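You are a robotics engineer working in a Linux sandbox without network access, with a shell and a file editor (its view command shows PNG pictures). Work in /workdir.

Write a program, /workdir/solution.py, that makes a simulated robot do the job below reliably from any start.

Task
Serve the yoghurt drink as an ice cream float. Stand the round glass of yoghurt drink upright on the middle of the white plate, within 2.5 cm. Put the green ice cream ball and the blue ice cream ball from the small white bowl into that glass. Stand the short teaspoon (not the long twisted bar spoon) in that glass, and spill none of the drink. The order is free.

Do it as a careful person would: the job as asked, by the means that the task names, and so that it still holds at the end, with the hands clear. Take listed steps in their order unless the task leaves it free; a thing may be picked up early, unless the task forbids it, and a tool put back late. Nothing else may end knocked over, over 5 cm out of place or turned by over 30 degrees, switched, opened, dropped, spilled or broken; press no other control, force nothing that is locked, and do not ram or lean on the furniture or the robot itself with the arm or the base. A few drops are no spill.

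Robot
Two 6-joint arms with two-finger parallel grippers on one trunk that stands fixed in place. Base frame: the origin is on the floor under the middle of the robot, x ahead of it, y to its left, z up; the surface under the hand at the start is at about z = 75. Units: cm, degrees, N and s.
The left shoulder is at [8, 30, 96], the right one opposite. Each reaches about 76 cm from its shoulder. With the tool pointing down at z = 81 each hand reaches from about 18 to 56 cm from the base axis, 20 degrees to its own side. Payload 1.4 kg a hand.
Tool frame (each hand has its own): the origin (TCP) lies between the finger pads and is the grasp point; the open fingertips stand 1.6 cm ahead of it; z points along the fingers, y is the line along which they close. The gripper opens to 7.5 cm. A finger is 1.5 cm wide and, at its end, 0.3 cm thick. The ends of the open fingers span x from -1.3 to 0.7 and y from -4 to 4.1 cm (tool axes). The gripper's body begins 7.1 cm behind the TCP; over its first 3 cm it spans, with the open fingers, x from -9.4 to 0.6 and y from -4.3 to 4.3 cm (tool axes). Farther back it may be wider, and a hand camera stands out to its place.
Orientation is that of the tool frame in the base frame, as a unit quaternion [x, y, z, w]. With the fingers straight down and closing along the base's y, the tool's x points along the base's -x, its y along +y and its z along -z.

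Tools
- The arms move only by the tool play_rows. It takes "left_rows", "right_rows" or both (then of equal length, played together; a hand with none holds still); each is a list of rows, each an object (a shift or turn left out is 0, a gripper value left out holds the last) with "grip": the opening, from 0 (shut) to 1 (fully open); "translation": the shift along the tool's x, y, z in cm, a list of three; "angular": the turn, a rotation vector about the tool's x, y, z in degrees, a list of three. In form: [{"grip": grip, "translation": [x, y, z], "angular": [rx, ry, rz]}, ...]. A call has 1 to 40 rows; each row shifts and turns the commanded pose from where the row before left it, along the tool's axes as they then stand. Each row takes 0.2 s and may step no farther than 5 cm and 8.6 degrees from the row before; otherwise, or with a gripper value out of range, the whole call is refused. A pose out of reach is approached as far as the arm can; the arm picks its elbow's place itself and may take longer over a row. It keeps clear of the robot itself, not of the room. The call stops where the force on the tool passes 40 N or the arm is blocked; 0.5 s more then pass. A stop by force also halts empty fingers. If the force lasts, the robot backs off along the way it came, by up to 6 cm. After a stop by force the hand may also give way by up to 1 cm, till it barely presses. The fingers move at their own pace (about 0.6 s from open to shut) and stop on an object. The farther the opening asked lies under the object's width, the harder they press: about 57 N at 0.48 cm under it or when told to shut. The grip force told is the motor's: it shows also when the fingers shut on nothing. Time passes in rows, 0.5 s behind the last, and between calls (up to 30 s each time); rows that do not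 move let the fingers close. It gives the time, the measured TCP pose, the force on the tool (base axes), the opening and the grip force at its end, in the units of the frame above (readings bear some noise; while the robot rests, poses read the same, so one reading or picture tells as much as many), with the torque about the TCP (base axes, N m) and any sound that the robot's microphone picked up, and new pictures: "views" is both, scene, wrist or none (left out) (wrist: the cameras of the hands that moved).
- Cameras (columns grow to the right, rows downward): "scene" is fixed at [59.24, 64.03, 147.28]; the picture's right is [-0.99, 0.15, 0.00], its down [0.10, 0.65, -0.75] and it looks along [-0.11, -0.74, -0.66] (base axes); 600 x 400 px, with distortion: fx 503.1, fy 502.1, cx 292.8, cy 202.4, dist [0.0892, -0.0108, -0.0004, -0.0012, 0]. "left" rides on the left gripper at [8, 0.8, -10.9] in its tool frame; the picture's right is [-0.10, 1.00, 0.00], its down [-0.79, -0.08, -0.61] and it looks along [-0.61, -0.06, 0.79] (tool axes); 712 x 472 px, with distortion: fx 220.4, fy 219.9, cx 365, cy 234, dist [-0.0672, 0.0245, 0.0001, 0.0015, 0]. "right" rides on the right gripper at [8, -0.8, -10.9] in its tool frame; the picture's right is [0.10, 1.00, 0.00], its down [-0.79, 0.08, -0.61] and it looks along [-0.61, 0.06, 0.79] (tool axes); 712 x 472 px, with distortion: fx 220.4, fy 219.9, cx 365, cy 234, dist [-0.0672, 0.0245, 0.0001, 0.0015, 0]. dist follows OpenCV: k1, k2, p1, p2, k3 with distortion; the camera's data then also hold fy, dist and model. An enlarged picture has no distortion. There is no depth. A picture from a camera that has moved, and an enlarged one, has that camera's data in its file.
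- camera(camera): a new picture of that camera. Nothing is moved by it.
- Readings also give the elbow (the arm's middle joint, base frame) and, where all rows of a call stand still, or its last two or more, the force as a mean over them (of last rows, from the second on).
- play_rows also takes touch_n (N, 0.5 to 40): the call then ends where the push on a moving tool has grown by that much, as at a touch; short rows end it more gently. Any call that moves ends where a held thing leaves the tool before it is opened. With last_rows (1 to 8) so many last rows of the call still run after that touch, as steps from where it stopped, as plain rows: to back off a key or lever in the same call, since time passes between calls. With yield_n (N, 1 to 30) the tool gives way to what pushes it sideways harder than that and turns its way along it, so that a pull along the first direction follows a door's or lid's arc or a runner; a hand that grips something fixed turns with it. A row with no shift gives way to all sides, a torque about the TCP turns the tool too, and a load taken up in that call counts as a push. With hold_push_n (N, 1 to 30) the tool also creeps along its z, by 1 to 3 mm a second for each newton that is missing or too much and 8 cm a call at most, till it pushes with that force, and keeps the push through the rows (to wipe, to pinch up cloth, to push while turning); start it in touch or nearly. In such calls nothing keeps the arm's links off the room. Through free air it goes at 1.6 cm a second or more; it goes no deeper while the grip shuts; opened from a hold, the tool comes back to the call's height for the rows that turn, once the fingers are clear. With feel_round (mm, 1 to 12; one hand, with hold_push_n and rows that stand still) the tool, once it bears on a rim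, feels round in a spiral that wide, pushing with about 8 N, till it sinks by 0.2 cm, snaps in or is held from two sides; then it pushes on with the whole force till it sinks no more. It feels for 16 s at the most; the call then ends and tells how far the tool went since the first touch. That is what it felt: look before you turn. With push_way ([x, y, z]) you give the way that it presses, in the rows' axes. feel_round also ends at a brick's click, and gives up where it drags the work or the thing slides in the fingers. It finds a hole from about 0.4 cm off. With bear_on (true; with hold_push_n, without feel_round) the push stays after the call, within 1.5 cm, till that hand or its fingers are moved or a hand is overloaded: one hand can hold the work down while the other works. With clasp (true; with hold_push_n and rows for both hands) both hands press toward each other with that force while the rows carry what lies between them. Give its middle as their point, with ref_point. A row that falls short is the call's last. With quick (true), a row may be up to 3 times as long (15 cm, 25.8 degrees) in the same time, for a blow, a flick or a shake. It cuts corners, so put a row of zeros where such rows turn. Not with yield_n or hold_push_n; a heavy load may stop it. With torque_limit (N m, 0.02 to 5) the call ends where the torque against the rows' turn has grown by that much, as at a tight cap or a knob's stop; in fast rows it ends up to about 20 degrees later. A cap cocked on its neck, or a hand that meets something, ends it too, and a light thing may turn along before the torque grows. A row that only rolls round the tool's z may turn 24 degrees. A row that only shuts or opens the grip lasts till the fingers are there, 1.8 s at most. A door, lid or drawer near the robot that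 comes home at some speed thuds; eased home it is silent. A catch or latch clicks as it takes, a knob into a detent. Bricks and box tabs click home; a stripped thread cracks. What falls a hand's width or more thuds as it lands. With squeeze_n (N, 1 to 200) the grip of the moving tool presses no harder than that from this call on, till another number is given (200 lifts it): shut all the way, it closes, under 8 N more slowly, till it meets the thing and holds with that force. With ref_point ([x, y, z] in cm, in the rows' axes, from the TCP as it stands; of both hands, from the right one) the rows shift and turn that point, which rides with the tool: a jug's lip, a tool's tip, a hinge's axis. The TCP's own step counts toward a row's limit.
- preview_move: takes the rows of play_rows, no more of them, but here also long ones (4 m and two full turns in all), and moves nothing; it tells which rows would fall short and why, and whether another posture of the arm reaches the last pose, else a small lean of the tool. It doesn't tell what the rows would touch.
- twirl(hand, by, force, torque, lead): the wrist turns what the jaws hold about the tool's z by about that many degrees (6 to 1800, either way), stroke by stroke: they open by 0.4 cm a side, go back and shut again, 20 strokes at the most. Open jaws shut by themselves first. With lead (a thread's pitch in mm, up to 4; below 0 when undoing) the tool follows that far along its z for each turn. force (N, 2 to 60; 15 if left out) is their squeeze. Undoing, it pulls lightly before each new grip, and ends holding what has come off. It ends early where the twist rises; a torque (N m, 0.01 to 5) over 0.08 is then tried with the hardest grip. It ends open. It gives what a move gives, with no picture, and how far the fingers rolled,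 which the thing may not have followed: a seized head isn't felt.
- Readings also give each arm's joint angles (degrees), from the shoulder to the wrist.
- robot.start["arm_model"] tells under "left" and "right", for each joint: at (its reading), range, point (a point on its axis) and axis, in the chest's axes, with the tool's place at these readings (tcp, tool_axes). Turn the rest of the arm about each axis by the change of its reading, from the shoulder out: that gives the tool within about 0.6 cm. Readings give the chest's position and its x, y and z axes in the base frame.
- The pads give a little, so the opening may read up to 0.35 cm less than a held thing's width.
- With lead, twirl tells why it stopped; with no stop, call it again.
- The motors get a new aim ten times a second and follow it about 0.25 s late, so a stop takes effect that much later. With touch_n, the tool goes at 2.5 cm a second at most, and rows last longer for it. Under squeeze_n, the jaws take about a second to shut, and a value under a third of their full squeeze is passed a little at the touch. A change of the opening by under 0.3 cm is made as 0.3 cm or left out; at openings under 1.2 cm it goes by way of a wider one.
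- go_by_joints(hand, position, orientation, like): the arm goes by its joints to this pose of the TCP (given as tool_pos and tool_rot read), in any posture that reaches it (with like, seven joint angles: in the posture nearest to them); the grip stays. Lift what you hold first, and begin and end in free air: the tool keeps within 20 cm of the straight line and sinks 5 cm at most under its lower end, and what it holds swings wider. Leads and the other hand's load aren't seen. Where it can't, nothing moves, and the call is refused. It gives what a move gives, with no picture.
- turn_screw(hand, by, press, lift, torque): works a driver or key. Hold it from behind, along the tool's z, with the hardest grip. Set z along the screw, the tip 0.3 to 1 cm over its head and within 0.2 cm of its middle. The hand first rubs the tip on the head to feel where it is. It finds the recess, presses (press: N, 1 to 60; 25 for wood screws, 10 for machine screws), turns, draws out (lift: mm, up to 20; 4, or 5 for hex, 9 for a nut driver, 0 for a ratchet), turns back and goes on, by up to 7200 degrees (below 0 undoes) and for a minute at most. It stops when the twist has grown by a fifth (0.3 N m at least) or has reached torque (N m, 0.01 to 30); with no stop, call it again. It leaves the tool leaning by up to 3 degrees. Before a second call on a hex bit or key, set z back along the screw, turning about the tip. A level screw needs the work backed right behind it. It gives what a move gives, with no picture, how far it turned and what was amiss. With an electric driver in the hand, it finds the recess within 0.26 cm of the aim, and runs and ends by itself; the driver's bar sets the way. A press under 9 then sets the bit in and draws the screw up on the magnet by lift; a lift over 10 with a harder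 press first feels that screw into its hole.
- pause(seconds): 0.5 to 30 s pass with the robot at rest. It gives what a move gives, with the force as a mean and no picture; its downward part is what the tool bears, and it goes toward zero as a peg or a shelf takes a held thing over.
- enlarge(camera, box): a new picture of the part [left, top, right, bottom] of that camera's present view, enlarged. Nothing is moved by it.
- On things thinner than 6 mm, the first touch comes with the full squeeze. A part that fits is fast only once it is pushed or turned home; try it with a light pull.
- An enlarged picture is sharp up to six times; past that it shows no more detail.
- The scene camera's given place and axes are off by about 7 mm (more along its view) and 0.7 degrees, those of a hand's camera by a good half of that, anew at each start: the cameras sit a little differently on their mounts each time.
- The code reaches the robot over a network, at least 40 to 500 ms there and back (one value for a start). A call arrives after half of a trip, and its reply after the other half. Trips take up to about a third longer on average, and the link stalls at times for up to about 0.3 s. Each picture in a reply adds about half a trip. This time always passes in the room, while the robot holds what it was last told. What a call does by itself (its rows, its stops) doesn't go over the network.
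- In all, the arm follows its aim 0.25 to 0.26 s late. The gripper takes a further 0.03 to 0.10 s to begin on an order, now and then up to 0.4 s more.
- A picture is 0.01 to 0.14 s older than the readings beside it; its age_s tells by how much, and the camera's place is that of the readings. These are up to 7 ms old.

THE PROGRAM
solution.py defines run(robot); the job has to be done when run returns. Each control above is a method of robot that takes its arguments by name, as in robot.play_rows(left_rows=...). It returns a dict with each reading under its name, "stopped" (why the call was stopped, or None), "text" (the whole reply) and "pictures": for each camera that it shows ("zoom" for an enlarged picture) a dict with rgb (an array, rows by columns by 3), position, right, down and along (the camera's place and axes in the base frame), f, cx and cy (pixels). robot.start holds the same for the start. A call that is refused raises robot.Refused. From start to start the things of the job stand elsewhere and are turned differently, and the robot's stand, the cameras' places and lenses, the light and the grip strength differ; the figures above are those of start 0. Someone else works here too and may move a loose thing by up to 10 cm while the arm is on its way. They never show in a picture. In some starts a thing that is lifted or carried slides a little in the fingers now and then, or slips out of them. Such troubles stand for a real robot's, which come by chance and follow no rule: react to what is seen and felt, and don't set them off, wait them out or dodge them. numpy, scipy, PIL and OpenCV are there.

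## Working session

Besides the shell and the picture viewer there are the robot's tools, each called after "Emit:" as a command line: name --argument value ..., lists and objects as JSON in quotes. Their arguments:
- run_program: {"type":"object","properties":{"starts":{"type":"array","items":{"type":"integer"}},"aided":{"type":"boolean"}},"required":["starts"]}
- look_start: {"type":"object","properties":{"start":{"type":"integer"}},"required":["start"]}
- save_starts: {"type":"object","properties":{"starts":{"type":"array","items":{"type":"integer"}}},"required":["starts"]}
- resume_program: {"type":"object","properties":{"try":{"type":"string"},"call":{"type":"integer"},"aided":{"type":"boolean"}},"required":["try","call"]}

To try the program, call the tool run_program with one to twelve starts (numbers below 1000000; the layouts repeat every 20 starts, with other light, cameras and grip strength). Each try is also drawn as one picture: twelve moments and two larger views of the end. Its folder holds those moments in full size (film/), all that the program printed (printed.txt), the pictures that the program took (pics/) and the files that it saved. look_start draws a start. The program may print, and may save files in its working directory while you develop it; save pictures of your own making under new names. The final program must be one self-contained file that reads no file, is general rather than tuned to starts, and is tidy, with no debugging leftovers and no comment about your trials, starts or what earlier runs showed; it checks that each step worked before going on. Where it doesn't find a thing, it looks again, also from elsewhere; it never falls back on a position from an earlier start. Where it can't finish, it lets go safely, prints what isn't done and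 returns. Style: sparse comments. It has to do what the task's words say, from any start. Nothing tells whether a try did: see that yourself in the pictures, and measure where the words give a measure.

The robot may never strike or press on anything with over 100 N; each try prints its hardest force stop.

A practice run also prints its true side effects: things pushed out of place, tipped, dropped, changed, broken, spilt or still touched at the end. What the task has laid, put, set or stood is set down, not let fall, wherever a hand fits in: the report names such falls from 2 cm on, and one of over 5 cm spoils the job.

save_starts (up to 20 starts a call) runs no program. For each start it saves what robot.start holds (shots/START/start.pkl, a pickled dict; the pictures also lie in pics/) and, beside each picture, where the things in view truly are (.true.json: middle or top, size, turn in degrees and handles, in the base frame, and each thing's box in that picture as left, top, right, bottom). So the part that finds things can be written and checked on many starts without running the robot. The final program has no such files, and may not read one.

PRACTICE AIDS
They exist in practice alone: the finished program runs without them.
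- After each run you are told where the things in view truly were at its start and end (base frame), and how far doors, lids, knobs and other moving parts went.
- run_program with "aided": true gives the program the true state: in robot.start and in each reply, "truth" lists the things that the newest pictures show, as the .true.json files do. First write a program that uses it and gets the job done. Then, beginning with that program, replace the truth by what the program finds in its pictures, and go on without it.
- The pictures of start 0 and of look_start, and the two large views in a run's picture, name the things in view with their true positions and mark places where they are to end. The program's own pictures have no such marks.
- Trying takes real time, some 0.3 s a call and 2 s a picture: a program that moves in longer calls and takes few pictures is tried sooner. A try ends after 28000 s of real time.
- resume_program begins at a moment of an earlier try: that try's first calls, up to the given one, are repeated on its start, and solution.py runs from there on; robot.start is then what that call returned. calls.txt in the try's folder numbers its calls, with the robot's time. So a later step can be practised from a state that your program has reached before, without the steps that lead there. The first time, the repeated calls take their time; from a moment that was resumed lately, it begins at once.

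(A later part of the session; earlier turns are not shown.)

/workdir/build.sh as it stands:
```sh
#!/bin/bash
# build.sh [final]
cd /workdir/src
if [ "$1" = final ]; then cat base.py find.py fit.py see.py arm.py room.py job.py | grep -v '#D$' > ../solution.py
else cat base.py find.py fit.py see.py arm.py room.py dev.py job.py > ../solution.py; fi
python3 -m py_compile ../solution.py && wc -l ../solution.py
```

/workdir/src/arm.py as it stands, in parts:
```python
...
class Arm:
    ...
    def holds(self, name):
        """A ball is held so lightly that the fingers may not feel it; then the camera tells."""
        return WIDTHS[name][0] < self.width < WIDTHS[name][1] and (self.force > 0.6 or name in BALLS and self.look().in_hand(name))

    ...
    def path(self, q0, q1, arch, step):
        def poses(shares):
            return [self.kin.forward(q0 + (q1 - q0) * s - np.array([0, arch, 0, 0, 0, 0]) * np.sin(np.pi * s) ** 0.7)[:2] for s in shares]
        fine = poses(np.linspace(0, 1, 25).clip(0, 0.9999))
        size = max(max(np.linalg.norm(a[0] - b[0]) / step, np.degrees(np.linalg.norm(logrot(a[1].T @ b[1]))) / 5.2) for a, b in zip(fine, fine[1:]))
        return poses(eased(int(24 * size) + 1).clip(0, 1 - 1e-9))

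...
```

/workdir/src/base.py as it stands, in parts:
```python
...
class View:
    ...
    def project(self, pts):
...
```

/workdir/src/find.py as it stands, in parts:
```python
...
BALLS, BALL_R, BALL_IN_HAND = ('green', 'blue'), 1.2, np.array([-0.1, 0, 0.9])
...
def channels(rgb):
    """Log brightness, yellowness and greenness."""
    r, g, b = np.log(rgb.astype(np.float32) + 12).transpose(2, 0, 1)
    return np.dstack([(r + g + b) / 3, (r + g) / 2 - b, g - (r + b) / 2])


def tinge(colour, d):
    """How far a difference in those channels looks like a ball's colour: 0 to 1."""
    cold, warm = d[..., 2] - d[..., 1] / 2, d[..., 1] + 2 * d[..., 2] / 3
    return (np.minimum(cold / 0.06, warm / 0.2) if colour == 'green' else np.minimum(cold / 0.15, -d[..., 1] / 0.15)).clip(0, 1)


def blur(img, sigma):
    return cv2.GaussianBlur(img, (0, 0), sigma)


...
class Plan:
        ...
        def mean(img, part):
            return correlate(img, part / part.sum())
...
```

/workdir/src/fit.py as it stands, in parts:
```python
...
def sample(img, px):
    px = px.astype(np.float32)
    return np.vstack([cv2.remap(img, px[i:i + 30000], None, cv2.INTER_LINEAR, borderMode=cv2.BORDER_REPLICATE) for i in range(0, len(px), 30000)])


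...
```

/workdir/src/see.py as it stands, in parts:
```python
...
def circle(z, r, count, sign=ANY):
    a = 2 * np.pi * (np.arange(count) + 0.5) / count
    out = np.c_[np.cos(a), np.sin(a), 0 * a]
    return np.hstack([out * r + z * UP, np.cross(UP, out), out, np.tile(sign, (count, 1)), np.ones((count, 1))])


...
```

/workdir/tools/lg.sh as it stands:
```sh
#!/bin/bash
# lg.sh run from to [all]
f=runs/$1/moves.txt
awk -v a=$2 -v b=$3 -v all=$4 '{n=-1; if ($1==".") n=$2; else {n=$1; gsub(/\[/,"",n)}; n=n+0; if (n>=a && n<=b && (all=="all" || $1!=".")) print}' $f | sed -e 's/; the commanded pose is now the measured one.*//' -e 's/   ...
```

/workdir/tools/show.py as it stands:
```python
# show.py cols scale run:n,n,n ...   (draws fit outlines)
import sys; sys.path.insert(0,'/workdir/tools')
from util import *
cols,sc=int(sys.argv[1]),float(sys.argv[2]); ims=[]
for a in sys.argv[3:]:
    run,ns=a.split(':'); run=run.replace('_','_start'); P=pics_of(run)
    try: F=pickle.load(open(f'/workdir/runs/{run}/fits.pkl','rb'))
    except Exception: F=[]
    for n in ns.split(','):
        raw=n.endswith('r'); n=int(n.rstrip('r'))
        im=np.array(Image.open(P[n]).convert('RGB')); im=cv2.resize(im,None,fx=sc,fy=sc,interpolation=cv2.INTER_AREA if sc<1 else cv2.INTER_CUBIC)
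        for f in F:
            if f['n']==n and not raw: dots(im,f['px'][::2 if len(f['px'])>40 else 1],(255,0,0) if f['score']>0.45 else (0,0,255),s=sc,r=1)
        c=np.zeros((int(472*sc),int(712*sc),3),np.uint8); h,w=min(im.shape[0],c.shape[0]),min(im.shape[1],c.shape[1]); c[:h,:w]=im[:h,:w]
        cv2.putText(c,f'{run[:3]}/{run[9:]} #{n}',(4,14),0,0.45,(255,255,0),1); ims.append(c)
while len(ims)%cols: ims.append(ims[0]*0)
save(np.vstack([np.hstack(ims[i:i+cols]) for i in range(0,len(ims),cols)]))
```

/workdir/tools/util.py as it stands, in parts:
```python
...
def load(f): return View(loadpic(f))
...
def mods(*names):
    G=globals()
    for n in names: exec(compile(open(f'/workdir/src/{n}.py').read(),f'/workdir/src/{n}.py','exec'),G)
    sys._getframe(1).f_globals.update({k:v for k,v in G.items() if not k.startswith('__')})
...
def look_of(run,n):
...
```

```bash
cd /workdir; W=170 tools/lg.sh 033_start29 128 160 all; grep -h "at ball" runs/033*/moves.txt | awk '{$1="";$2="";print}' | paste - - 
```

```text
 . 128 r n=7 p=[58.42 -2.23 81.14] lag=[0.03 0.28 0.9 ] [ 0.1 -0.8 -0.1] F=[-0.9, -0.4, 2.5] w=3.59 0.0 
[129 227s] fit bowl [59.08 -4.05 75.27] tilt [-1.8 -0.7] score 0.59 d=[ 0.38 -0.45 0.27] tcp [58.43 -2.27 81.13]
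[129 227s] fit green [60.42 -5.03 76.94] tilt [0. 0.] score 0.32 0.82 d=[0.82 0.17 0.24] tcp [58.43 -2.27 81.13]
[129 227s] fit blue [58.56 -2.13 76.97] tilt [0. 0.] score 0.62 0.7 d=[ 0.26 -0.73 0.27] tcp [58.43 -2.27 81.13]
 . 130 r n=4 p=[58.44 -2.74 79.28] lag=[0.12 0.28 0.96] [ 0.2 -0.8 -0.1] F=[6.1, 3.4, 1.0] w=3.59 0.0 
 . 131 r n=2 p=[58.31 -2.78 78.85] lag=[0.04 0.24 0.83] [-0. -0.5 -0.2] F=[-0.5, -0.9, 2.0] w=3.59 0.1 
 . 132 r n=2 p=[58.33 -2.78 78.61] lag=[0.03 0.22 0.89] [ 0. -0.5 -0.1] F=[1.2, 0.7, 1.7] w=3.59 0.0 
 . 133 r n=2 p=[58.4 -2.75 78.34] lag=[0.09 0.23 0.92] [ 0.2 -0.7 -0.1] F=[-0.5, -0.3, 1.6] w=3.59 0.1 
[133 232s] at ball [ 0.05 -0.01 0.73]
 . 134 r n=2 p=[58.46 -2.72 78.37] lag=[0.15 0.26 0.95] [ 0.2 -0.8 -0.1] F=[0.0, -0.3, 2.0] w=2.89 0.2 
 . 135 r n=1 p=[58.48 -2.74 78.09] lag=[0.17 0.24 0.92] [ 0.3 -0.9 -0.2] F=[0.3, 1.0, 1.5] w=2.89 0.1 
 . 136 r n=1 p=[58.47 -2.73 77.89] lag=[0.17 0.24 0.97] [ 0.2 -0.8 -0.1] F=[-0.4, 0.3, 1.5] w=2.89 0.1 
 . 137 r n=1 p=[58.49 -2.71 77.69] lag=[0.2 0.25 1.02] [ 0.3 -0.9 -0.2] F=[-0.1, 0.8, 2.2] w=2.89 0.1 
[137 235s] at ball [0.14 0.03 0.08]
 . 138 r n=1 p=[58.46 -2.71 77.64] lag=[0.17 0.25 0.97] [ 0.3 -0.8 -0. ] F=[0.4, 0.5, 1.3] w=2.59 0.1 
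 . 139 r n=3 p=[58.39 -2.7 77.43] lag=[0.1 0.26 0.76] [ 0.4 -0.5 -0.1] F=[-3.2, -0.6, 2.1] w=2.3 0.0 
 . 140 r n=1 p=[58.43 -2.69 77.44] lag=[0.14 0.27 0.77] [ 0.3 -0.8 -0.2] F=[-1.8, -0.5, 1.1] w=2.89 0.1 
 . 141 r n=1 p=[58.43 -2.69 77.43] lag=[0.14 0.27 0.76] [ 0.1 -0.7 -0.2] F=[-1.3, -0.7, 1.2] w=2.51 0.1 
 . 142 r n=3 p=[58.51 -2.65 77.41] lag=[0.22 0.31 0.74] [ 0.5 -0.9 -0. ] F=[-3.0, -0.5, 1.7] w=2.21 1.0 
 . 143 r n=11 p=[58. -2.92 86.15] lag=[-0.29 0.04 -1.11] [-0.3 1. -0.1] F=[-7.9, -3.4, -2.4] w=2.21 1.1 
 . 145 r n=10 p=[58.81 -2.49 80.57] lag=[0.01 0.2 0.85] [ 0.3 -0.5 0. ] F=[0.0, 0.1, 1.4] w=2.21 0.7 
 . 146 r n=2 p=[58.58 -2.59 79.92] lag=[-0.04 0.2 0.5 ] [ 0.2 -0.1 -0. ] F=[-6.5, -2.3, 1.4] w=2.21 1.0 
 . 147 r n=2 p=[58.7 -2.59 79.91] lag=[0.12 0.23 0.79] [ 0.3 -0.5 -0.1] F=[1.5, 0.8, 1.8] w=2.21 0.4 
 . 149 r n=1 p=[58.58 -2.62 79.51] lag=[-0. 0.2 0.69] [ 0.2 -0.3 -0.1] F=[-0.1, 0.7, 1.1] w=2.21 0.9 
 . 150 r n=2 p=[58.65 -2.62 79.32] lag=[0.11 0.22 0.8 ] [ 0.2 -0.5 -0.1] F=[0.5, 0.4, 1.5] w=2.21 0.6 
 . 152 r n=2 p=[58.48 -2.67 78.88] lag=[0.03 0.19 0.66] [ 0.3 -0.2 0. ] F=[-0.9, -1.2, 2.0] w=2.21 0.7 
 . 153 r n=2 p=[58.57 -2.63 78.69] lag=[0.1 0.22 0.77] [ 0.3 -0.5 -0.1] F=[2.1, 0.8, 1.9] w=2.21 1.0 
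 . 154 r n=2 p=[58.57 -2.61 78.52] lag=[0.13 0.25 0.9 ] [ 0.4 -0.5 -0.1] F=[-0.2, -0.5, 0.7] w=2.21 0.7 
 . 155 r n=2 p=[58.55 -2.65 78.3 ] lag=[0.15 0.23 0.98] [ 0.3 -0.5 0. ] F=[0.1, 0.5, 1.6] w=2.21 0.5 
[156 254s] trouble the right hand lost its load
 . 157 r n=10 p=[58.19 -2.87 85.98] lag=[-0.21 0.01 -1.04] [-0.3 1. -0.1] F=[-5.9, -1.5, -2.0] w=2.21 0.9 
  at ball [0.04 0.04 0.58]	  at ball [-0.01 0.12 -0. ]
  at ball [-0.09 -0.04 0.66]	  at ball [-0.06 -0.02 -0.06]
  at ball [-0. 0.03 0.66]	  at ball [ 0.11 -0. 0.08]
  at ball [ 0.05 -0.01 0.73]	  at ball [0.14 0.03 0.08]
  at ball [-0.1 -0.08 0.64]	  at ball [-0.02 -0.05 0.19]
  at ball [-0.13 -0.07 0.81]	  at ball [-0.09 0.01 0.15]
  at ball [-0.07 -0.01 0.71]	  at ball [0.03 0.12 0.07]
  at ball [-0.06 0.02 0.69]	  at ball [0.04 0.04 0.11]
  at ball [-0.07 0. 0.53]	  at ball [ 0.03 0.01 -0.02]
  at ball [-0.04 0.04 0.69]	  at ball [-0.14 0.03 0.17]
  at ball [-0.03 -0.04 0.76]	  at ball [-0.08 -0.01 0.09]
  at ball [0.01 0.02 0.71]	  at ball [ 0.07 -0.04 0.07]
  at ball [-0.08 0.08 0.57]	  at ball [-0.05 0.09 0.02]
  at ball [-0.02 -0.06 0.53]	  at ball [ 0.09 -0.03 0.18]
  at ball [-0.09 0.08 0.74]	  at ball [0.03 0.02 0.15]
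  at ball [0.06 0.25 0.77]	  at ball [-0.1 0.12 0.4 ]
```

```bash
cd /workdir; cat runs/027*/moves.txt runs/033*/moves.txt | grep -o "w=\(7\.[45][0-9]*\|3\.[456][0-9]*\) [0-9.]*" | awk '{print $2}' | sort -n | uniq -c | tr '\n' ';'; echo; cat runs/027*/moves.txt runs/033*/moves.txt | grep -o "w=2\.[012][0-9]* [0-9.]*" | awk '{print $2}' | sort -n | uniq -c | tr '\n' ';' | tr -s ' '
cat > /tmp/t21.py <<'EOF'
import sys; sys.path.insert(0,'/workdir/tools')
from util import *
mods('base','find','fit','see','arm','room')
for run in sorted(glob.glob('/workdir/runs/027*')):
    run=run.split('/')[-1]
    F=pickle.load(open(f'/workdir/runs/{run}/fits.pkl','rb'))
    out=[]
    for n in sorted({f['n'] for f in F if f['name']=='glass' and 1.9<f['width']<2.35}):
        L,f=look_of(run,n)
        img, px = channels(L.rgb), L.project(L.tcp + (BALL_IN_HAND + circle(0, 0.5, 12)[:, :3]) @ L.tool.T)
        v=[round(float(tinge(c, sample(blur(img, 2), px[None]) - np.median(img[L.open], axis=0)).mean()),2) for c in BALLS]
        out.append((round(L.tcp[2]),max(v)))
    print(run,out)
EOF
python3 /tmp/t21.py
```

```text
    207 0.0;    213 0.1;     31 0.2;
 2 0.0; 2 0.1; 2 0.2; 2 0.3; 3 0.4; 13 0.5; 7 0.6; 19 0.7; 8 0.8; 18 0.9; 24 1.0; 12 1.1; 16 1.2; 18 1.3; 16 1.4; 15 1.5; 8 1.6; 9 1.7; 10 1.8; 6 1.9; 3 2.0; 4 2.1; 4 2.2; 1 2.3; 1 2.4; 1 2.7; 2 3.1; 2 3.2; 2 3.3; 1 3.4;027_start20 [(91, 0.79), (87, 0.93), (84, 0.98), (90, 0.77), (88, 0.81), (84, 0.8)]
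027_start21 [(91, 0.71), (88, 0.87), (84, 0.91), (91, 0.71), (88, 0.76), (84, 0.8)]
027_start22 [(91, 0.92), (87, 0.92), (84, 1.0), (91, 0.79), (88, 0.8), (85, 0.82)]
027_start29 [(89, 0.78), (87, 0.78), (84, 0.51)]
027_start32 [(90, 0.7), (88, 0.83), (84, 0.97), (91, 0.85), (88, 0.88), (85, 0.91)]
027_start34 [(90, 0.73), (87, 0.89), (84, 0.98), (91, 0.68), (88, 0.78), (84, 0.83)]
```

```bash
cd /workdir; sed -i 's/(self.force > 0.6 or name in BALLS/(self.force > 0.35 or name in BALLS/' src/arm.py; ./build.sh; python3 /tmp/t8.py 0 | tail -22
```

```text
1661 ../solution.py
0 t 1.4 4.8 ::  right 0.14 z [ 0.05  0.07 -1.  ] x [-0.45 -0.89 -0.09] tilt -0.02 ;  right 0.3 z [ 0.13  0.23 -0.97] x [-0.48 -0.84 -0.26] tilt 0.0 ; SP left (-1, -12, -1, 0) TURN 24->84 by [-8.  8.  0.] ; SP left (-3.9, 25, 1, 0) False True
2 t 1.3 2.8 ::  right 0.14 z [ 0.05  0.07 -1.  ] x [-0.45 -0.89 -0.09] tilt -0.02 ;  right 0.3 z [ 0.13  0.23 -0.97] x [-0.48 -0.84 -0.26] tilt 0.0 ; SP left (-1, 0, 1, 0) TURN 167->67 by [0. 0. 0.] ; SP left (-3.9, 25, 1, 0) False True
4 t 1.4 0.2 ::  right 0.14 z [ 0.05  0.07 -1.  ] x [-0.45 -0.89 -0.09] tilt -0.02 ;  right 0.3 z [ 0.13  0.23 -0.97] x [-0.48 -0.84 -0.26] tilt -0.0 ; SP left (-3.9, 25, 1, 0) False True
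6 t 1.3 0.1 ::  right 0.17 z [ 0.03  0.08 -1.  ] x [-0.46 -0.88 -0.09] tilt 0.02 ;  right 0.41 z [ 0.12  0.23 -0.97] x [-0.46 -0.85 -0.26] tilt 0.0 ; SP left (-3.9, 25, 1, 0) False True
8 t 1.3 0.2 ::  right 0.17 z [-0.12 -0.23 -0.97] x [ 0.45  0.86 -0.26] tilt 0.0 ;  right 0.18 z [ 0.14  0.21 -0.97] x [-0.39 -0.89 -0.25] tilt -0.04 ; SP left (-3.9, 25, 1, 0) False True
10 t 1.3 1.1 ::  right 0.17 z [ 0.03  0.08 -1.  ] x [-0.46 -0.88 -0.09] tilt 0.02 ;  right 0.41 z [ 0.12  0.23 -0.97] x [-0.46 -0.85 -0.26] tilt 0.0 ; SP left (-1, 0, 1, 0) TURN 165->85 by [0. 0. 0.] ; SP left (-3.9, 25, 1, 0) False True
12 t 1.3 0.1 ::  right 0.17 z [ 0.03  0.08 -1.  ] x [-0.46 -0.88 -0.09] tilt 0.02 ;  right 0.41 z [ 0.12  0.23 -0.97] x [-0.46 -0.85 -0.26] tilt 0.0 ; SP left (-3.9, 20, 1, 0) False True
14 t 1.3 0.1 ::  right 0.11 z [ 0.03  0.08 -1.  ] x [-0.45 -0.89 -0.09] tilt 0.02 ;  right 0.25 z [ 0.11  0.24 -0.97] x [-0.39 -0.88 -0.26] tilt 0.0 ; SP left (-3.9, 15, 1, 0) False True
16 t 1.3 0.9 ::  right 0.2 z [ 0.12  0.23 -0.97] x [-0.43 -0.86 -0.26] tilt -0.0 ;  right 0.27 z [ 0.15  0.21 -0.97] x [-0.42 -0.87 -0.25] tilt -0.04 ; SP left (-1, 0, -1, 0) TURN 58->98 by [0. 0. 0.] ; SP left (-3.9, 25, 1, 0) False True
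18 t 1.2 4.1 ::  right 0.14 z [ 0.05  0.07 -1.  ] x [-0.44 -0.89 -0.09] tilt -0.02 ;  right 0.3 z [ 0.13  0.23 -0.97] x [-0.48 -0.84 -0.26] tilt 0.0 ; SP left (-1, 0, 1, 0) TURN -156->64 by [0. 0. 0.] ; SP left (-3.9, 25, 1, 0) False True
```

Emit:
run_program --starts '[43,44,45,46,47,49]' --aided true

```text
start 43: the program ran to its end; ended at 342 s after 196 calls; force stops 0; side effects: none; picture: runs/034_start43/film.png
truly, at the start (base frame, cm): round glass middle [75.2, -5.9, 79.6], turned -90.0 degrees; side plate middle [37.0, -3.1, 76.0], turned -155.0 degrees; green ice cream ball middle [38.0, -26.0, 76.7], turned -90.0 degrees; blue ice cream ball middle [40.0, -22.0, 76.7], turned -90.0 degrees; teaspoon middle [33.9, 23.6, 75.7], turned -167.0 degrees; glass top [75.2, -5.9, 75.4], turned -90.0 degrees; small bowl middle [39.0, -24.0, 77.3], turned -90.0 degrees; mug middle [47.0, 34.5, 79.7], turned 110.0 degrees; tall glass middle [49.0, 45.0, 82.5], turned -90.0 degrees; paper straw middle [47.3, 53.1, 85.8], turned -84.0 degrees; paper straw middle [48.5, 53.5, 85.8], turned -50.0 degrees; paper straw middle [49.3, 54.1, 85.8], turned -37.0 degrees; paper straw middle [44.5, 58.0, 85.8], turned 145.0 degrees; paper straw middle [49.7, 54.8, 85.8], turned -26.0 degrees; paper straw middle [45.2, 58.6, 85.8], turned 134.0 degrees; paper straw middle [50.0, 55.7, 85.8], turned -14.0 degrees
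truly, at the end (base frame, cm): round glass middle [37.1, -3.4, 80.2], turned -76.0 degrees; side plate middle [37.0, -3.1, 76.0], turned -155.0 degrees; green ice cream ball middle [36.5, -5.3, 78.6], turned -114.0 degrees; blue ice cream ball middle [39.4, -4.3, 78.6], turned -154.0 degrees; teaspoon middle [37.6, -4.1, 82.0], turned 134.0 degrees; bar spoon middle [43.0, -50.0, 75.4], turned -90.0 degrees; mug middle [47.0, 34.5, 79.7], turned 110.0 degrees; window handle middle [14.6, -79.9, 128.7], turned to 0.0 degrees (shut 0.0, open 90.0); small bowl middle [39.0, -24.0, 77.3], turned -90.0 degrees
truly, parts that move: syrup pump slides from 0 (shut) to 13 (open) mm: -0 at the start, -0 to -0 on the way, -0 at the end; window handle turns from 0 (shut) to 90 (open) degrees: 0 at the start, 0 to 0 on the way, 0 at the end
[196 342s] spent {'play_rows': (151, 956), 'camera': (44, 93), 'enlarge': (1, 4)} 1121

start 44: the program ran to its end; ended at 439 s after 246 calls; force stops 0; side effects: none; picture: runs/034_start44/film.png
truly, at the start (base frame, cm): round glass middle [70.2, -5.9, 79.6], turned -90.0 degrees; side plate middle [44.4, -6.0, 76.0], turned 84.0 degrees; green ice cream ball middle [33.0, -26.0, 76.7], turned -90.0 degrees; blue ice cream ball middle [35.0, -22.0, 76.7], turned -90.0 degrees; teaspoon middle [25.3, 13.3, 75.7], turned -161.0 degrees; glass top [70.2, -5.9, 75.4], turned -90.0 degrees; mug middle [42.0, 34.5, 79.7], turned 110.0 degrees; small bowl middle [34.0, -24.0, 77.3], turned -90.0 degrees; tall glass middle [44.0, 45.0, 82.5], turned -90.0 degrees; paper straw middle [42.3, 53.1, 85.8], turned -84.0 degrees; paper straw middle [43.5, 53.5, 85.8], turned -50.0 degrees; paper straw middle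 [44.3, 54.1, 85.8], turned -37.0 degrees; paper straw middle [44.7, 54.8, 85.8], turned -26.0 degrees; paper straw middle [39.5, 58.0, 85.8], turned 145.0 degrees; paper straw middle [45.0, 55.7, 85.8], turned -14.0 degrees; paper straw middle [40.2, 58.6, 85.8], turned 134.0 degrees
truly, at the end (base frame, cm): round glass middle [44.4, -6.1, 80.2], turned -88.0 degrees; side plate middle [44.4, -6.0, 76.0], turned 84.0 degrees; green ice cream ball middle [44.7, -6.9, 78.6], turned -58.0 degrees; teaspoon middle [44.5, -7.1, 81.9], turned 97.0 degrees; glass top [44.4, -6.1, 76.0], turned -88.0 degrees; paper straw middle [39.5, 58.0, 85.8], turned 145.0 degrees; paper straw middle [40.2, 58.6, 85.8], turned 134.0 degrees; paper straw middle [42.3, 53.1, 85.8], turned -84.0 degrees; paper straw middle [43.5, 53.5, 85.8], turned -50.0 degrees; paper straw middle [44.3, 54.1, 85.8], turned -37.0 degrees; paper straw middle [44.7, 54.8, 85.8], turned -26.0 degrees; paper straw middle [44.2, 58.2, 85.8], turned 48.0 degrees; paper straw middle [45.0, 55.7, 85.8], turned -14.0 degrees; pint glass middle [42.0, 56.1, 82.5], turned -90.0 degrees; tall glass middle [44.0, 45.0, 82.5], turned -90.0 degrees; bar spoon middle [38.0, -50.0, 75.4], turned -90.0 degrees
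truly, parts that move: window handle turns from 0 (shut) to 90 (open) degrees: 0 at the start, 0 to 0 on the way, 0 at the end
the green ball is not there yet: the right hand lost its load
the green ball is not there yet: the right hand lost its load
the teaspoon is not there yet: the left arm halted: stopped in row 3 (left hand): the held thing left the tool; the commanded pose is now the measured one
the teaspoon is not there yet: the left arm halted: stopped in row 6 (left hand): the held thing left the tool; the commanded pose is now the measured one
[246 438s] spent {'play_rows': (177, 1230), 'camera': (63, 132), 'pause': (2, 12), 'enlarge': (4, 18)} 1467

start 45: the program ran to its end; ended at 288 s after 182 calls; force stops 0; side effects: none; picture: runs/034_start45/film.png
truly, at the start (base frame, cm): round glass middle [70.2, -5.9, 79.6], turned -90.0 degrees; side plate middle [47.7, -2.7, 76.0], turned 10.0 degrees; green ice cream ball middle [33.0, -26.0, 76.7], turned -90.0 degrees; blue ice cream ball middle [35.0, -22.0, 76.7], turned -90.0 degrees; teaspoon middle [31.4, 21.7, 75.7], turned -84.0 degrees; glass top [70.2, -5.9, 75.4], turned -90.0 degrees; mug middle [42.0, 34.5, 79.7], turned 110.0 degrees; small bowl middle [34.0, -24.0, 77.3], turned -90.0 degrees; tall glass middle [44.0, 45.0, 82.5], turned -90.0 degrees; paper straw middle [42.3, 53.1, 85.8], turned -84.0 degrees; paper straw middle [43.5, 53.5, 85.8], turned -50.0 degrees; paper straw middle [44.3, 54.1, 85.8], turned -37.0 degrees; paper straw middle [44.7, 54.8, 85.8], turned -26.0 degrees; paper straw middle [39.5, 58.0, 85.8], turned 145.0 degrees; paper straw middle [45.0, 55.7, 85.8], turned -14.0 degrees; paper straw middle [40.2, 58.6, 85.8], turned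 134.0 degrees
truly, at the end (base frame, cm): round glass middle [47.7, -2.5, 80.2], turned -76.0 degrees; side plate middle [47.7, -2.7, 76.0], turned 10.0 degrees; teaspoon middle [48.3, -3.0, 82.0], turned 141.0 degrees; paper straw middle [39.5, 58.0, 85.8], turned 145.0 degrees; paper straw middle [40.2, 58.6, 85.8], turned 134.0 degrees; paper straw middle [42.3, 53.1, 85.8], turned -84.0 degrees; paper straw middle [43.5, 53.5, 85.8], turned -50.0 degrees; paper straw middle [44.3, 54.1, 85.8], turned -37.0 degrees; paper straw middle [44.7, 54.8, 85.8], turned -26.0 degrees; paper straw middle [45.0, 55.7, 85.8], turned -14.0 degrees; pint glass middle [42.0, 56.1, 82.5], turned -90.0 degrees; bar spoon middle [38.0, -50.0, 75.4], turned -90.0 degrees; tall glass middle [44.0, 45.0, 82.5], turned -90.0 degrees; mug middle [42.0, 34.5, 79.7], turned 110.0 degrees; lid middle [58.5, 55.0, 98.1], turned -78.0 degrees; small bowl middle [34.0, -24.1, 77.3], turned -90.0 degrees
truly, parts that move: syrup pump slides from 0 (shut) to 13 (open) mm: -0 at the start, -0 to -0 on the way, -0 at the end; window handle turns from 0 (shut) to 90 (open) degrees: 0 at the start, 0 to 0 on the way, 0 at the end
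the teaspoon is not there yet: it met the rim
[182 288s] spent {'play_rows': (143, 839), 'camera': (38, 74), 'enlarge': (1, 5)} 960

start 46: the program ran to its end; ended at 313 s after 167 calls; force stops 0; side effects: none; picture: runs/034_start46/film.png
truly, at the start (base frame, cm): round glass middle [70.2, 4.1, 79.6], turned -90.0 degrees; side plate middle [25.7, 3.1, 76.0], turned -83.0 degrees; green ice cream ball middle [33.0, -16.0, 76.7], turned -90.0 degrees; blue ice cream ball middle [35.0, -12.0, 76.7], turned -90.0 degrees; teaspoon middle [36.7, 25.5, 75.7], turned 106.0 degrees; glass top [70.2, 4.1, 75.4], turned -90.0 degrees; small bowl middle [34.0, -14.0, 77.3], turned -90.0 degrees; bar spoon middle [38.0, -40.0, 75.4], turned -90.0 degrees; mug middle [42.0, 44.5, 79.7], turned 110.0 degrees
truly, at the end (base frame, cm): round glass middle [25.5, 3.0, 80.2], turned -153.0 degrees; side plate middle [25.7, 3.1, 76.0], turned -83.0 degrees; green ice cream ball middle [25.4, 0.5, 78.6], turned -85.0 degrees; blue ice cream ball middle [23.4, 1.8, 78.6], turned 115.0 degrees; teaspoon middle [25.6, 2.2, 82.0], turned 100.0 degrees; mug middle [42.0, 44.5, 79.7], turned 110.0 degrees; bar spoon middle [38.0, -40.0, 75.4], turned -90.0 degrees; window handle middle [9.6, -69.9, 128.7], turned to 0.0 degrees (shut 0.0, open 90.0); opened yoghurt bottle middle [56.5, 35.0, 79.9], turned 80.0 degrees
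truly, parts that move: window handle turns from 0 (shut) to 90 (open) degrees: 0 at the start, 0 to 0 on the way, 0 at the end; kitchen scale tare button slides from 0 (shut) to 2 (open) mm: -0 at the start, -0 to -0 on the way, -0 at the end
[167 312s] spent {'play_rows': (126, 868), 'camera': (40, 101), 'enlarge': (1, 6)} 1022

start 47: the program ran to its end; ended at 350 s after 193 calls; force stops 0; side effects: none; picture: runs/034_start47/film.png
truly, at the start (base frame, cm): round glass middle [75.2, -5.9, 79.6], turned -90.0 degrees; side plate middle [41.7, -7.0, 76.0], turned 13.0 degrees; green ice cream ball middle [38.0, -26.0, 76.7], turned -90.0 degrees; blue ice cream ball middle [40.0, -22.0, 76.7], turned -90.0 degrees; teaspoon middle [43.7, 13.6, 75.7], turned -61.0 degrees; glass top [75.2, -5.9, 75.4], turned -90.0 degrees; small bowl middle [39.0, -24.0, 77.3], turned -90.0 degrees; mug middle [47.0, 34.5, 79.7], turned 110.0 degrees; tall glass middle [49.0, 45.0, 82.5], turned -90.0 degrees; paper straw middle [47.3, 53.1, 85.8], turned -84.0 degrees; paper straw middle [48.5, 53.5, 85.8], turned -50.0 degrees; paper straw middle [49.3, 54.1, 85.8], turned -37.0 degrees; paper straw middle [49.7, 54.8, 85.8], turned -26.0 degrees; paper straw middle [44.5, 58.0, 85.8], turned 145.0 degrees; paper straw middle [45.2, 58.6, 85.8], turned 134.0 degrees; paper straw middle [50.0, 55.7, 85.8], turned -14.0 degrees
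truly, at the end (base frame, cm): round glass middle [41.5, -6.9, 80.2], turned -76.0 degrees; side plate middle [41.7, -7.0, 76.0], turned 13.0 degrees; green ice cream ball middle [43.9, -6.0, 78.6], turned -128.0 degrees; blue ice cream ball middle [42.6, -8.0, 78.6], turned -92.0 degrees; teaspoon middle [41.9, -7.6, 82.1], turned 146.0 degrees; paper straw middle [44.5, 58.0, 85.8], turned 145.0 degrees; paper straw middle [45.2, 58.6, 85.8], turned 134.0 degrees; paper straw middle [47.3, 53.1, 85.8], turned -84.0 degrees; paper straw middle [48.5, 53.5, 85.8], turned -50.0 degrees; paper straw middle [49.3, 54.1, 85.8], turned -37.0 degrees; paper straw middle [49.7, 54.8, 85.8], turned -26.0 degrees; paper straw middle [50.0, 55.7, 85.8], turned -14.0 degrees; paper straw middle [49.8, 57.1, 85.8], turned 15.0 degrees; pint glass middle [47.0, 56.1, 82.5], turned -90.0 degrees; tall glass middle [49.0, 45.0, 82.5], turned -90.0 degrees; bar spoon middle [43.0, -50.0, 75.4], turned -90.0 degrees
truly, parts that move: syrup pump slides from 0 (shut) to 13 (open) mm: -0 at the start, -0 to -0 on the way, -0 at the end; window handle turns from 0 (shut) to 90 (open) degrees: 0 at the start, 0 to 0 on the way, 0 at the end
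[193 350s] spent {'play_rows': (145, 1007), 'camera': (47, 116), 'enlarge': (1, 5)} 1184

start 49: the program ran to its end; ended at 333 s after 180 calls; force stops 0; side effects: none; picture: runs/034_start49/film.png
truly, at the start (base frame, cm): round glass middle [71.5, 34.9, 79.6], turned -45.0 degrees; side plate middle [46.5, 14.2, 76.0], turned -161.0 degrees; green ice cream ball middle [59.4, -5.7, 76.7], turned -45.0 degrees; blue ice cream ball middle [58.0, -1.4, 76.7], turned -45.0 degrees; teaspoon middle [24.7, 15.3, 75.7], turned -130.0 degrees; glass top [71.5, 34.9, 75.4], turned -45.0 degrees; mug middle [23.0, 43.5, 79.7], turned 155.0 degrees; opened yoghurt bottle middle [40.0, 47.0, 79.9], turned 125.0 degrees; small bowl middle [58.7, -3.5, 77.3], turned -45.0 degrees; tall glass middle [17.0, 52.3, 82.5], turned -45.0 degrees; crumpled foil lid middle [47.3, 44.8, 75.3], turned 7.0 degrees; paper straw middle [10.0, 56.8, 85.8], turned -39.0 degrees; paper straw middle [10.6, 58.0, 85.8], turned -5.0 degrees; paper straw middle [10.7, 58.9, 85.8], turned 8.0 degrees; paper straw middle [10.1, 60.6, 85.8], turned 31.0 degrees; paper straw middle [4.6, 58.3, 85.8], turned -170.0 degrees
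truly, at the end (base frame, cm): round glass middle [46.1, 14.3, 80.2], turned -73.0 degrees; side plate middle [46.5, 14.2, 76.0], turned -160.0 degrees; green ice cream ball middle [46.1, 11.8, 78.6], turned -32.0 degrees; teaspoon middle [46.9, 14.0, 82.0], turned 158.0 degrees; paper straw middle [10.6, 58.0, 85.8], turned -5.0 degrees; paper straw middle [10.0, 56.8, 85.8], turned -39.0 degrees; paper straw middle [10.7, 58.9, 85.8], turned 8.0 degrees; tall glass middle [17.0, 52.3, 82.5], turned -45.0 degrees; paper straw middle [10.1, 60.6, 85.8], turned 31.0 degrees; paper straw middle [9.0, 61.5, 85.8], turned 60.0 degrees; mug middle [23.0, 43.5, 79.7], turned 155.0 degrees; milk carton middle [20.2, 69.6, 86.6], turned -33.0 degrees; paper straw middle [7.7, 61.8, 85.8], turned 93.0 degrees; pint glass middle [7.7, 58.7, 82.5], turned -45.0 degrees; opened yoghurt bottle middle [40.0, 47.0, 79.9], turned 125.0 degrees; syrup pump middle [51.1, 64.5, 95.9], slid to -0.0 (shut 0.0, open 1.3)
truly, parts that move: syrup pump slides from 0 (shut) to 13 (open) mm: -0 at the start, -0 to -0 on the way, -0 at the end
[180 333s] spent {'play_rows': (142, 950), 'camera': (37, 80), 'enlarge': (1, 4)} 1093
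```

View /workdir/runs/034_start45/film.png

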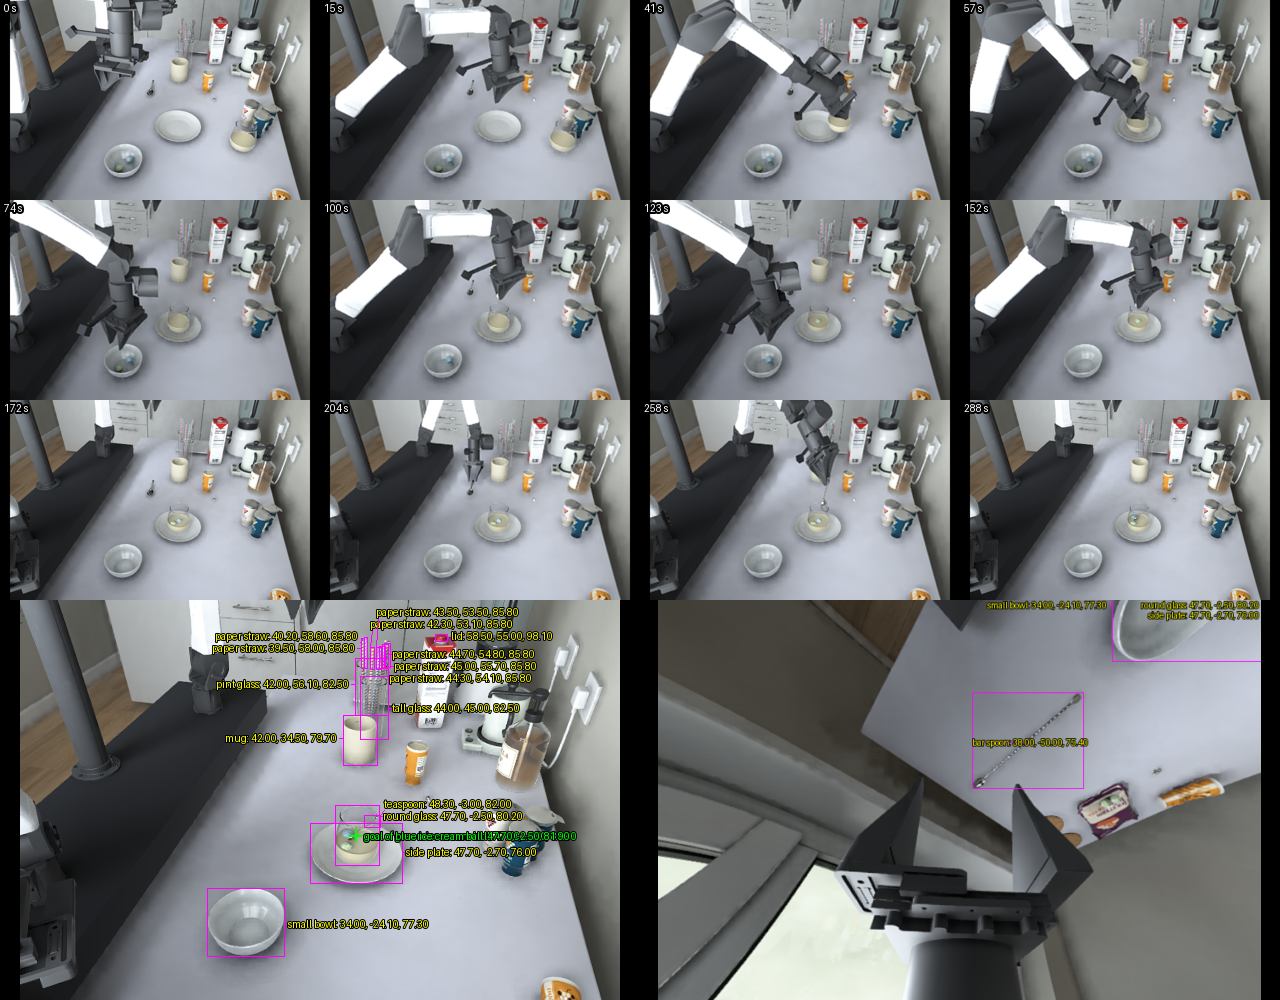

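```bash
cd /workdir; ls runs/034_start45 runs/034_start45/film; grep -n "trouble" runs/034*/moves.txt | cut -c1-150; n=$(grep "met the rim" runs/034_start45/moves.txt | sed 's/\[\([0-9]*\) .*/\1/'); W=170 tools/lg.sh 034_start45 $((n-16)) $((n+26)) all
```

```text
runs/034_start45:
calls.txt
clutter120.pkl
film
film.png
fits.pkl
moves.txt
pics
printed.txt
solution.py

runs/034_start45/film:
00_0s.png
01_15s.png
02_41s.png
03_57s.png
04_74s.png
05_100s.png
06_123s.png
07_152s.png
08_172s.png
09_204s.png
10_258s.png
11_288s.png
runs/034_start44/moves.txt:82:[62 96s] trouble the right hand lost its load
runs/034_start44/moves.txt:182:[126 203s] trouble the right hand lost its load
runs/034_start44/moves.txt:268:[190 322s] trouble the left arm halted: stopped in row 3 (left hand): the held thing left the tool; the commanded pose 
runs/034_start44/moves.txt:335:[241 427s] trouble the left arm halted: stopped in row 6 (left hand): the held thing left the tool; the commanded pose 
runs/034_start45/moves.txt:197:[152 245s] trouble it met the rim
 . 136 l n=6 p=[29.91 26.01 75.62] lag=[ 0.02 -0.31 0.63] [-1.6 -0.1 0.5] F=[0.2, 0.7, 4.5] w=0.76 36.2 
 . 137 l n=2 p=[30. 26.01 75.64] lag=[ 0.11 -0.31 0.65] [-1.7 -0.2 0.5] F=[-1.8, 0.0, 5.1] w=1.37 0.4 
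 . 138 l n=6 p=[29.98 26. 75.62] lag=[ 0.09 -0.32 0.63] [-1.8 -0.2 0.5] F=[-1.9, 0.9, 5.2] w=0.81 6.1 
 . 139 l n=2 p=[30.06 26.01 75.64] lag=[ 0.17 -0.31 0.65] [-1.8 -0.3 0.5] F=[-2.0, 0.5, 5.4] w=1.32 0.0 
 . 140 l n=6 p=[29.91 25.97 75.65] lag=[ 0.02 -0.35 0.66] [-1.7 0.2 0.6] F=[-0.6, 2.6, 3.9] w=0.78 8.9 
 . 141 l n=14 p=[29.76 26.24 88.03] lag=[-0.13 -0.08 -0.31] [-0.4 0.6 0.2] F=[-2.2, -0.6, -2.3] w=0.81 9.7 
 . 142 l n=37 p=[41.39 2.81 98.76] lag=[-0.42 0.28 -0.24] [0.2 1.1 0.3] F=[-2.7, 3.2, -2.5] w=0.81 8.7 
[143 232s] scoop 0.57 [8.49 0.23 6.88] was [9.13 0. 6.43]
[143 232s] fit glass [48.41 -2.16 75.96] tilt [-1.8 -0.5] score 0.76 d=[0.71 0.34 0.36] tcp [41.4 2.78 98.77]
[143 232s] TRUE spoon [41.9, 2.0, 94.0] yaw -63.0 tilt 94 [86.9, 101.0]
 . 144 l n=6 p=[46.56 -0.58 98.37] lag=[-0.26 -0.08 0.07] [-0.1 -0. 0.3] F=[-3.5, 2.3, 0.5] w=0.81 8.9 
 . 145 l n=1 p=[46.61 -0.3 98.15] lag=[-0.06 -0.16 0.16] [-0. 0.1 0.3] F=[-2.4, 0.6, 0.4] w=0.81 8.7 
[146 236s] scoop 0.39 [8.46 0.19 7. ] was [9.13 0. 6.43]
[146 236s] fit glass [47.93 -2.24 75.72] tilt [-0.4 1.2] score 0.74 d=[0.23 0.26 0.12] tcp [46.64 -0.33 98.11]
[146 236s] TRUE spoon [47.2, -1.1, 93.3] yaw -54.0 tilt 95 [86.3, 100.4]
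 . 147 l n=4 p=[49.05 -2.44 97.75] lag=[-0.1 0.25 0.13] [-0. -0.1 0.2] F=[-6.1, 5.5, -2.6] w=0.81 9.0 
 . 148 l n=1 p=[49.08 -2.91 97.75] lag=[-0.1 0.19 0.09] [-0. -0.1 -0. ] F=[-4.5, 4.3, -2.0] w=0.81 9.1 
 . 149 l n=3 p=[49.24 -3.04 97.63] lag=[0.05 0.03 0.67] [-0.2 -0.3 -0.1] F=[-0.1, -0.4, 2.3] w=0.81 8.3 
 . 150 l n=3 p=[49.15 -3.01 96.79] lag=[-0.04 0.06 0.53] [-0.2 -0.1 -0.1] F=[1.3, -0.8, 1.5] w=0.81 8.8 
 . 151 l n=3 p=[49.43 -3.19 96.56] lag=[ 0.28 -0.21 1. ] [-0.9 -1. -0.1] F=[1.8, -0.7, 2.3] w=0.81 8.6 
 . 152 l n=3 p=[49.67 -3.4 96.49] lag=[ 0.52 -0.42 1.63] [-1.5 -1.9 -0. ] F=[2.2, -1.2, 2.9] w=0.81 8.5 
[152 245s] trouble it met the rim
 . 153 l n=3 p=[49.01 -2.81 96.78] lag=[-0.14 0.17 -0.59] [ 0.3 0.6 -0.1] F=[-5.3, 4.1, -3.6] w=0.81 8.7 
 . 154 l n=5 p=[42.71 1.89 97.74] lag=[ 0.07 0.06 -0.57] [ 0.6 0.9 -0.1] F=[5.2, -4.2, 1.1] w=0.81 8.8 
[155 248s] scoop 0.57 [ 8.81 -0.06 6.67] was [9.13 0. 6.43]
[155 248s] fit glass [48.37 -2.31 75.86] tilt [-1.6 -0.4] score 0.72 d=[0.67 0.19 0.26] tcp [42.7 1.86 97.76]
[155 248s] TRUE spoon [42.9, 1.4, 93.0] yaw -169.0 tilt 89 [85.9, 100.0]
 . 156 l n=5 p=[46.04 -0.48 98.54] lag=[-0.24 0.08 0.02] [-0.2 -0. 0.1] F=[-3.5, 3.3, -2.2] w=0.81 9.6 
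 . 157 l n=1 p=[46.1 -0.5 97.9] lag=[-0.49 0.08 -0.04] [0.3 0.6 0.1] F=[-4.3, 2.4, -1.2] w=0.81 8.8 
[158 252s] scoop 0.53 [ 8.55 -0.03 7.65] was [9.13 0. 6.43]
[158 252s] fit glass [47.95 -2.22 75.81] tilt [-0.6 1.1] score 0.75 d=[0.25 0.28 0.21] tcp [46.14 -0.51 97.94]
[158 252s] TRUE spoon [46.3, -1.1, 93.1] yaw -159.0 tilt 89 [86.1, 100.2]
 . 159 l n=4 p=[49.3 -2.9 98. ] lag=[-0.35 0.04 0.09] [-0.1 -0.1 0.1] F=[-6.9, 4.5, -1.8] w=0.81 8.6 
 . 160 l n=3 p=[49.38 -3. 97.98] lag=[-0.19 -0.08 0.77] [-0.3 -0.4 0.1] F=[-1.0, 0.0, 2.0] w=0.81 8.9 
 . 161 l n=3 p=[49.34 -2.99 97.14] lag=[-0.23 -0.07 0.63] [-0.2 -0. 0.1] F=[0.8, 0.5, 1.5] w=0.81 9.6 
 . 162 l n=3 p=[49.3 -2.93 96.45] lag=[-0.17 -0.08 0.64] [-0.1 -0.1 0.2] F=[0.3, -0.9, 1.2] w=0.81 9.3 
 . 163 l n=3 p=[49.19 -2.91 95.69] lag=[-0.2 -0.1 0.58] [-0.1 -0.1 0.1] F=[-0.1, -0.2, 1.7] w=0.81 8.9 
 . 164 l n=3 p=[49.13 -2.89 95.04] lag=[-0.24 -0.11 0.63] [-0.2 -0.3 0.1] F=[0.4, -0.9, 2.2] w=0.81 8.5 
 . 165 l n=3 p=[49.18 -2.9 94.4 ] lag=[-0.22 -0.13 0.69] [-0.2 -0.2 0.2] F=[0.3, -0.1, 1.3] w=0.81 9.0 
 . 166 l n=3 p=[49.15 -2.83 93.62] lag=[-0.24 -0.08 0.61] [-0.2 -0.2 0.2] F=[0.5, -0.5, 1.7] w=0.81 8.8 
[167 263s] scoop 0.84 [ 8.32 -0.07 8.27] was [9.13 0. 6.43]
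[167 263s] fit glass [47.69 -2.48 75.88] tilt [0.2 1.6] score 0.74 d=[-0.01 0.02 0.28] tcp [49.17 -2.89 93.58]
[167 263s] TRUE spoon [49.5, -3.3, 88.8] yaw -136.0 tilt 90 [81.8, 95.8]
 . 168 l n=9 p=[46.87 -1.43 88.93] lag=[-0.23 0.05 -0.67] [0.8 1. 0.1] F=[3.4, -2.3, -0.7] w=0.81 9.5 
 . 169 l n=2 p=[46.99 -1.54 88.94] lag=[-0.1 0.01 -0.21] [0.4 0.5 0.1] F=[1.4, -2.2, 0.7] w=0.81 9.0 
 . 170 l n=2 p=[47.01 -1.58 88.81] lag=[-0.08 -0.03 0.11] [0.2 0.2 0.1] F=[1.5, -0.3, 1.1] w=0.81 8.5 
 . 171 l n=2 p=[47.05 -1.63 88.75] lag=[-0.04 -0.08 0.5 ] [-0. -0.1 0. ] F=[0.8, -0.1, 1.8] w=0.81 8.7 
 . 172 l n=2 p=[47.02 -1.63 88.3 ] lag=[-0.07 -0.08 0.5 ] [-0.2 -0.2 -0. ] F=[0.1, 0.7, 1.9] w=0.81 8.6 
 . 173 l n=2 p=[46.97 -1.57 87.9 ] lag=[-0.02 -0.06 0.55] [-0.1 -0.2 0.1] F=[0.6, 0.2, 1.4] w=0.81 8.2 
[173 272s] spoon in False [ 0.11 -0.01 0.29]
[174 272s] TRUE spoon [47.5, -1.9, 83.2] yaw -134.0 tilt 90 [76.2, 90.2]
 . 175 l n=4 p=[46.95 -1.58 87.83] lag=[-0.04 -0.07 0.48] [-0.2 -0.2 -0. ] F=[0.8, 0.0, 2.5] w=3.11 0.0 
 . 176 l n=7 p=[45.27 -0.2 90.55] lag=[ 0.26 -0.21 -0.3 ] [-0.2 -0.2 -0. ] F=[4.0, -3.0, -0.2] w=3.11 0.1 
 . 177 l n=3 p=[43.67 0.99 94.12] lag=[ 0.24 -0.24 -0.18] [-0.1 -0.2 0. ] F=[5.9, -4.3, 0.7] w=3.11 0.1 
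 . 178 l n=6 p=[43.66 0.6 93.86] lag=[-0.11 0.03 0.36] [-0.2 -0.2 0. ] F=[-0.5, 1.2, 0.8] w=7.5 0.0 
```

```bash
cd /workdir; python3 tools/show.py 2 1.0 034_45:143r,146r,158r,167r; grep -h scoop runs/027*/moves.txt runs/034*/moves.txt | cut -d']' -f2- | sed 's/  */ /g' | paste - - - | cut -c1-200
```

```text
 scoop 0.87 [ 8.26 -0.01 6.07] was [9.13 0. 6.43]	 scoop 0.86 [ 8.27 -0.02 6.04] was [ 8.26 -0.01 6.07]	 scoop 0.8 [ 8.26 -0.01 6.03] was [ 8.27 -0.02 6.04]
 scoop 0.74 [9.03 0.25 6.17] was [9.13 0. 6.43]	 scoop 0.72 [9.06 0.26 6.07] was [9.03 0.25 6.17]	 scoop 0.72 [9. 0.3 6.23] was [9.06 0.26 6.07]
 scoop 0.64 [11.38 -0.21 3.74] was [10.18 0. 3.79]	 scoop 0.58 [12.31 -0.37 4. ] was [11.38 -0.21 3.74]	 scoop 0.51 [11.71 -0.43 3.82] was [11.38 -0.21 3.74]
 scoop 0.7 [9.75 0.34 6.28] was [9.13 0. 6.43]	 scoop 0.74 [9.74 0.36 6.29] was [9.75 0.34 6.28]	 scoop 0.7 [9.71 0.4 6.47] was [9.74 0.36 6.29]
 scoop 0.74 [10.5 -0.52 4.67] was [9.91 0. 4.7 ]	 scoop 0.81 [10.44 -0.45 4.26] was [10.5 -0.52 4.67]	 scoop 0.84 [10.44 -0.47 4.37] was [10.44 -0.45 4.26]
 scoop 0.78 [10.07 -0.54 4.68] was [9.56 0. 5.58]	 scoop 0.82 [10.04 -0.54 4.68] was [10.07 -0.54 4.68]	 scoop 0.85 [10.02 -0.52 4.61] was [10.04 -0.54 4.68]
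 scoop 0.69 [9.39 0.36 6.65] was [9.56 0. 5.58]	 scoop 0.62 [9.36 0.36 6.74] was [9.39 0.36 6.65]	 scoop 0.72 [9.37 0.31 6.73] was [9.39 0.36 6.65]
 scoop 0.71 [9.67 0.46 7.18] was [9.13 0. 6.43]	 scoop 0.64 [9.65 0.47 7.28] was [9.67 0.46 7.18]	 scoop 0.65 [9.59 0.45 7.52] was [9.65 0.47 7.28]
 scoop 0.57 [8.49 0.23 6.88] was [9.13 0. 6.43]	 scoop 0.39 [8.46 0.19 7. ] was [9.13 0. 6.43]	 scoop 0.57 [ 8.81 -0.06 6.67] was [9.13 0. 6.43]
 scoop 0.53 [ 8.55 -0.03 7.65] was [9.13 0. 6.43]	 scoop 0.84 [ 8.32 -0.07 8.27] was [9.13 0. 6.43]	 scoop 0.77 [ 9.4 -0.42 6.08] was [9.13 0. 6.43]
 scoop 0.87 [ 9.39 -0.45 6.16] was [ 9.4 -0.42 6.08]	 scoop 0.83 [ 9.37 -0.47 6.18] was [ 9.39 -0.45 6.16]	 scoop 0.52 [9.63 0.21 6.69] was [9.13 0. 6.43]
 scoop 0.5 [10.11 0.66 5.99] was [9.13 0. 6.43]	 scoop 0.51 [ 9.59 -2.49 6.4 ] was [9.13 0. 6.43]	 scoop 0.71 [9.59 0.57 5.7 ] was [9.13 0. 6.43]
 scoop 0.68 [9.54 0.54 5.31] was [9.59 0.57 5.7 ]	 scoop 0.63 [9.58 0.55 5.47] was [9.54 0.54 5.31]	
```

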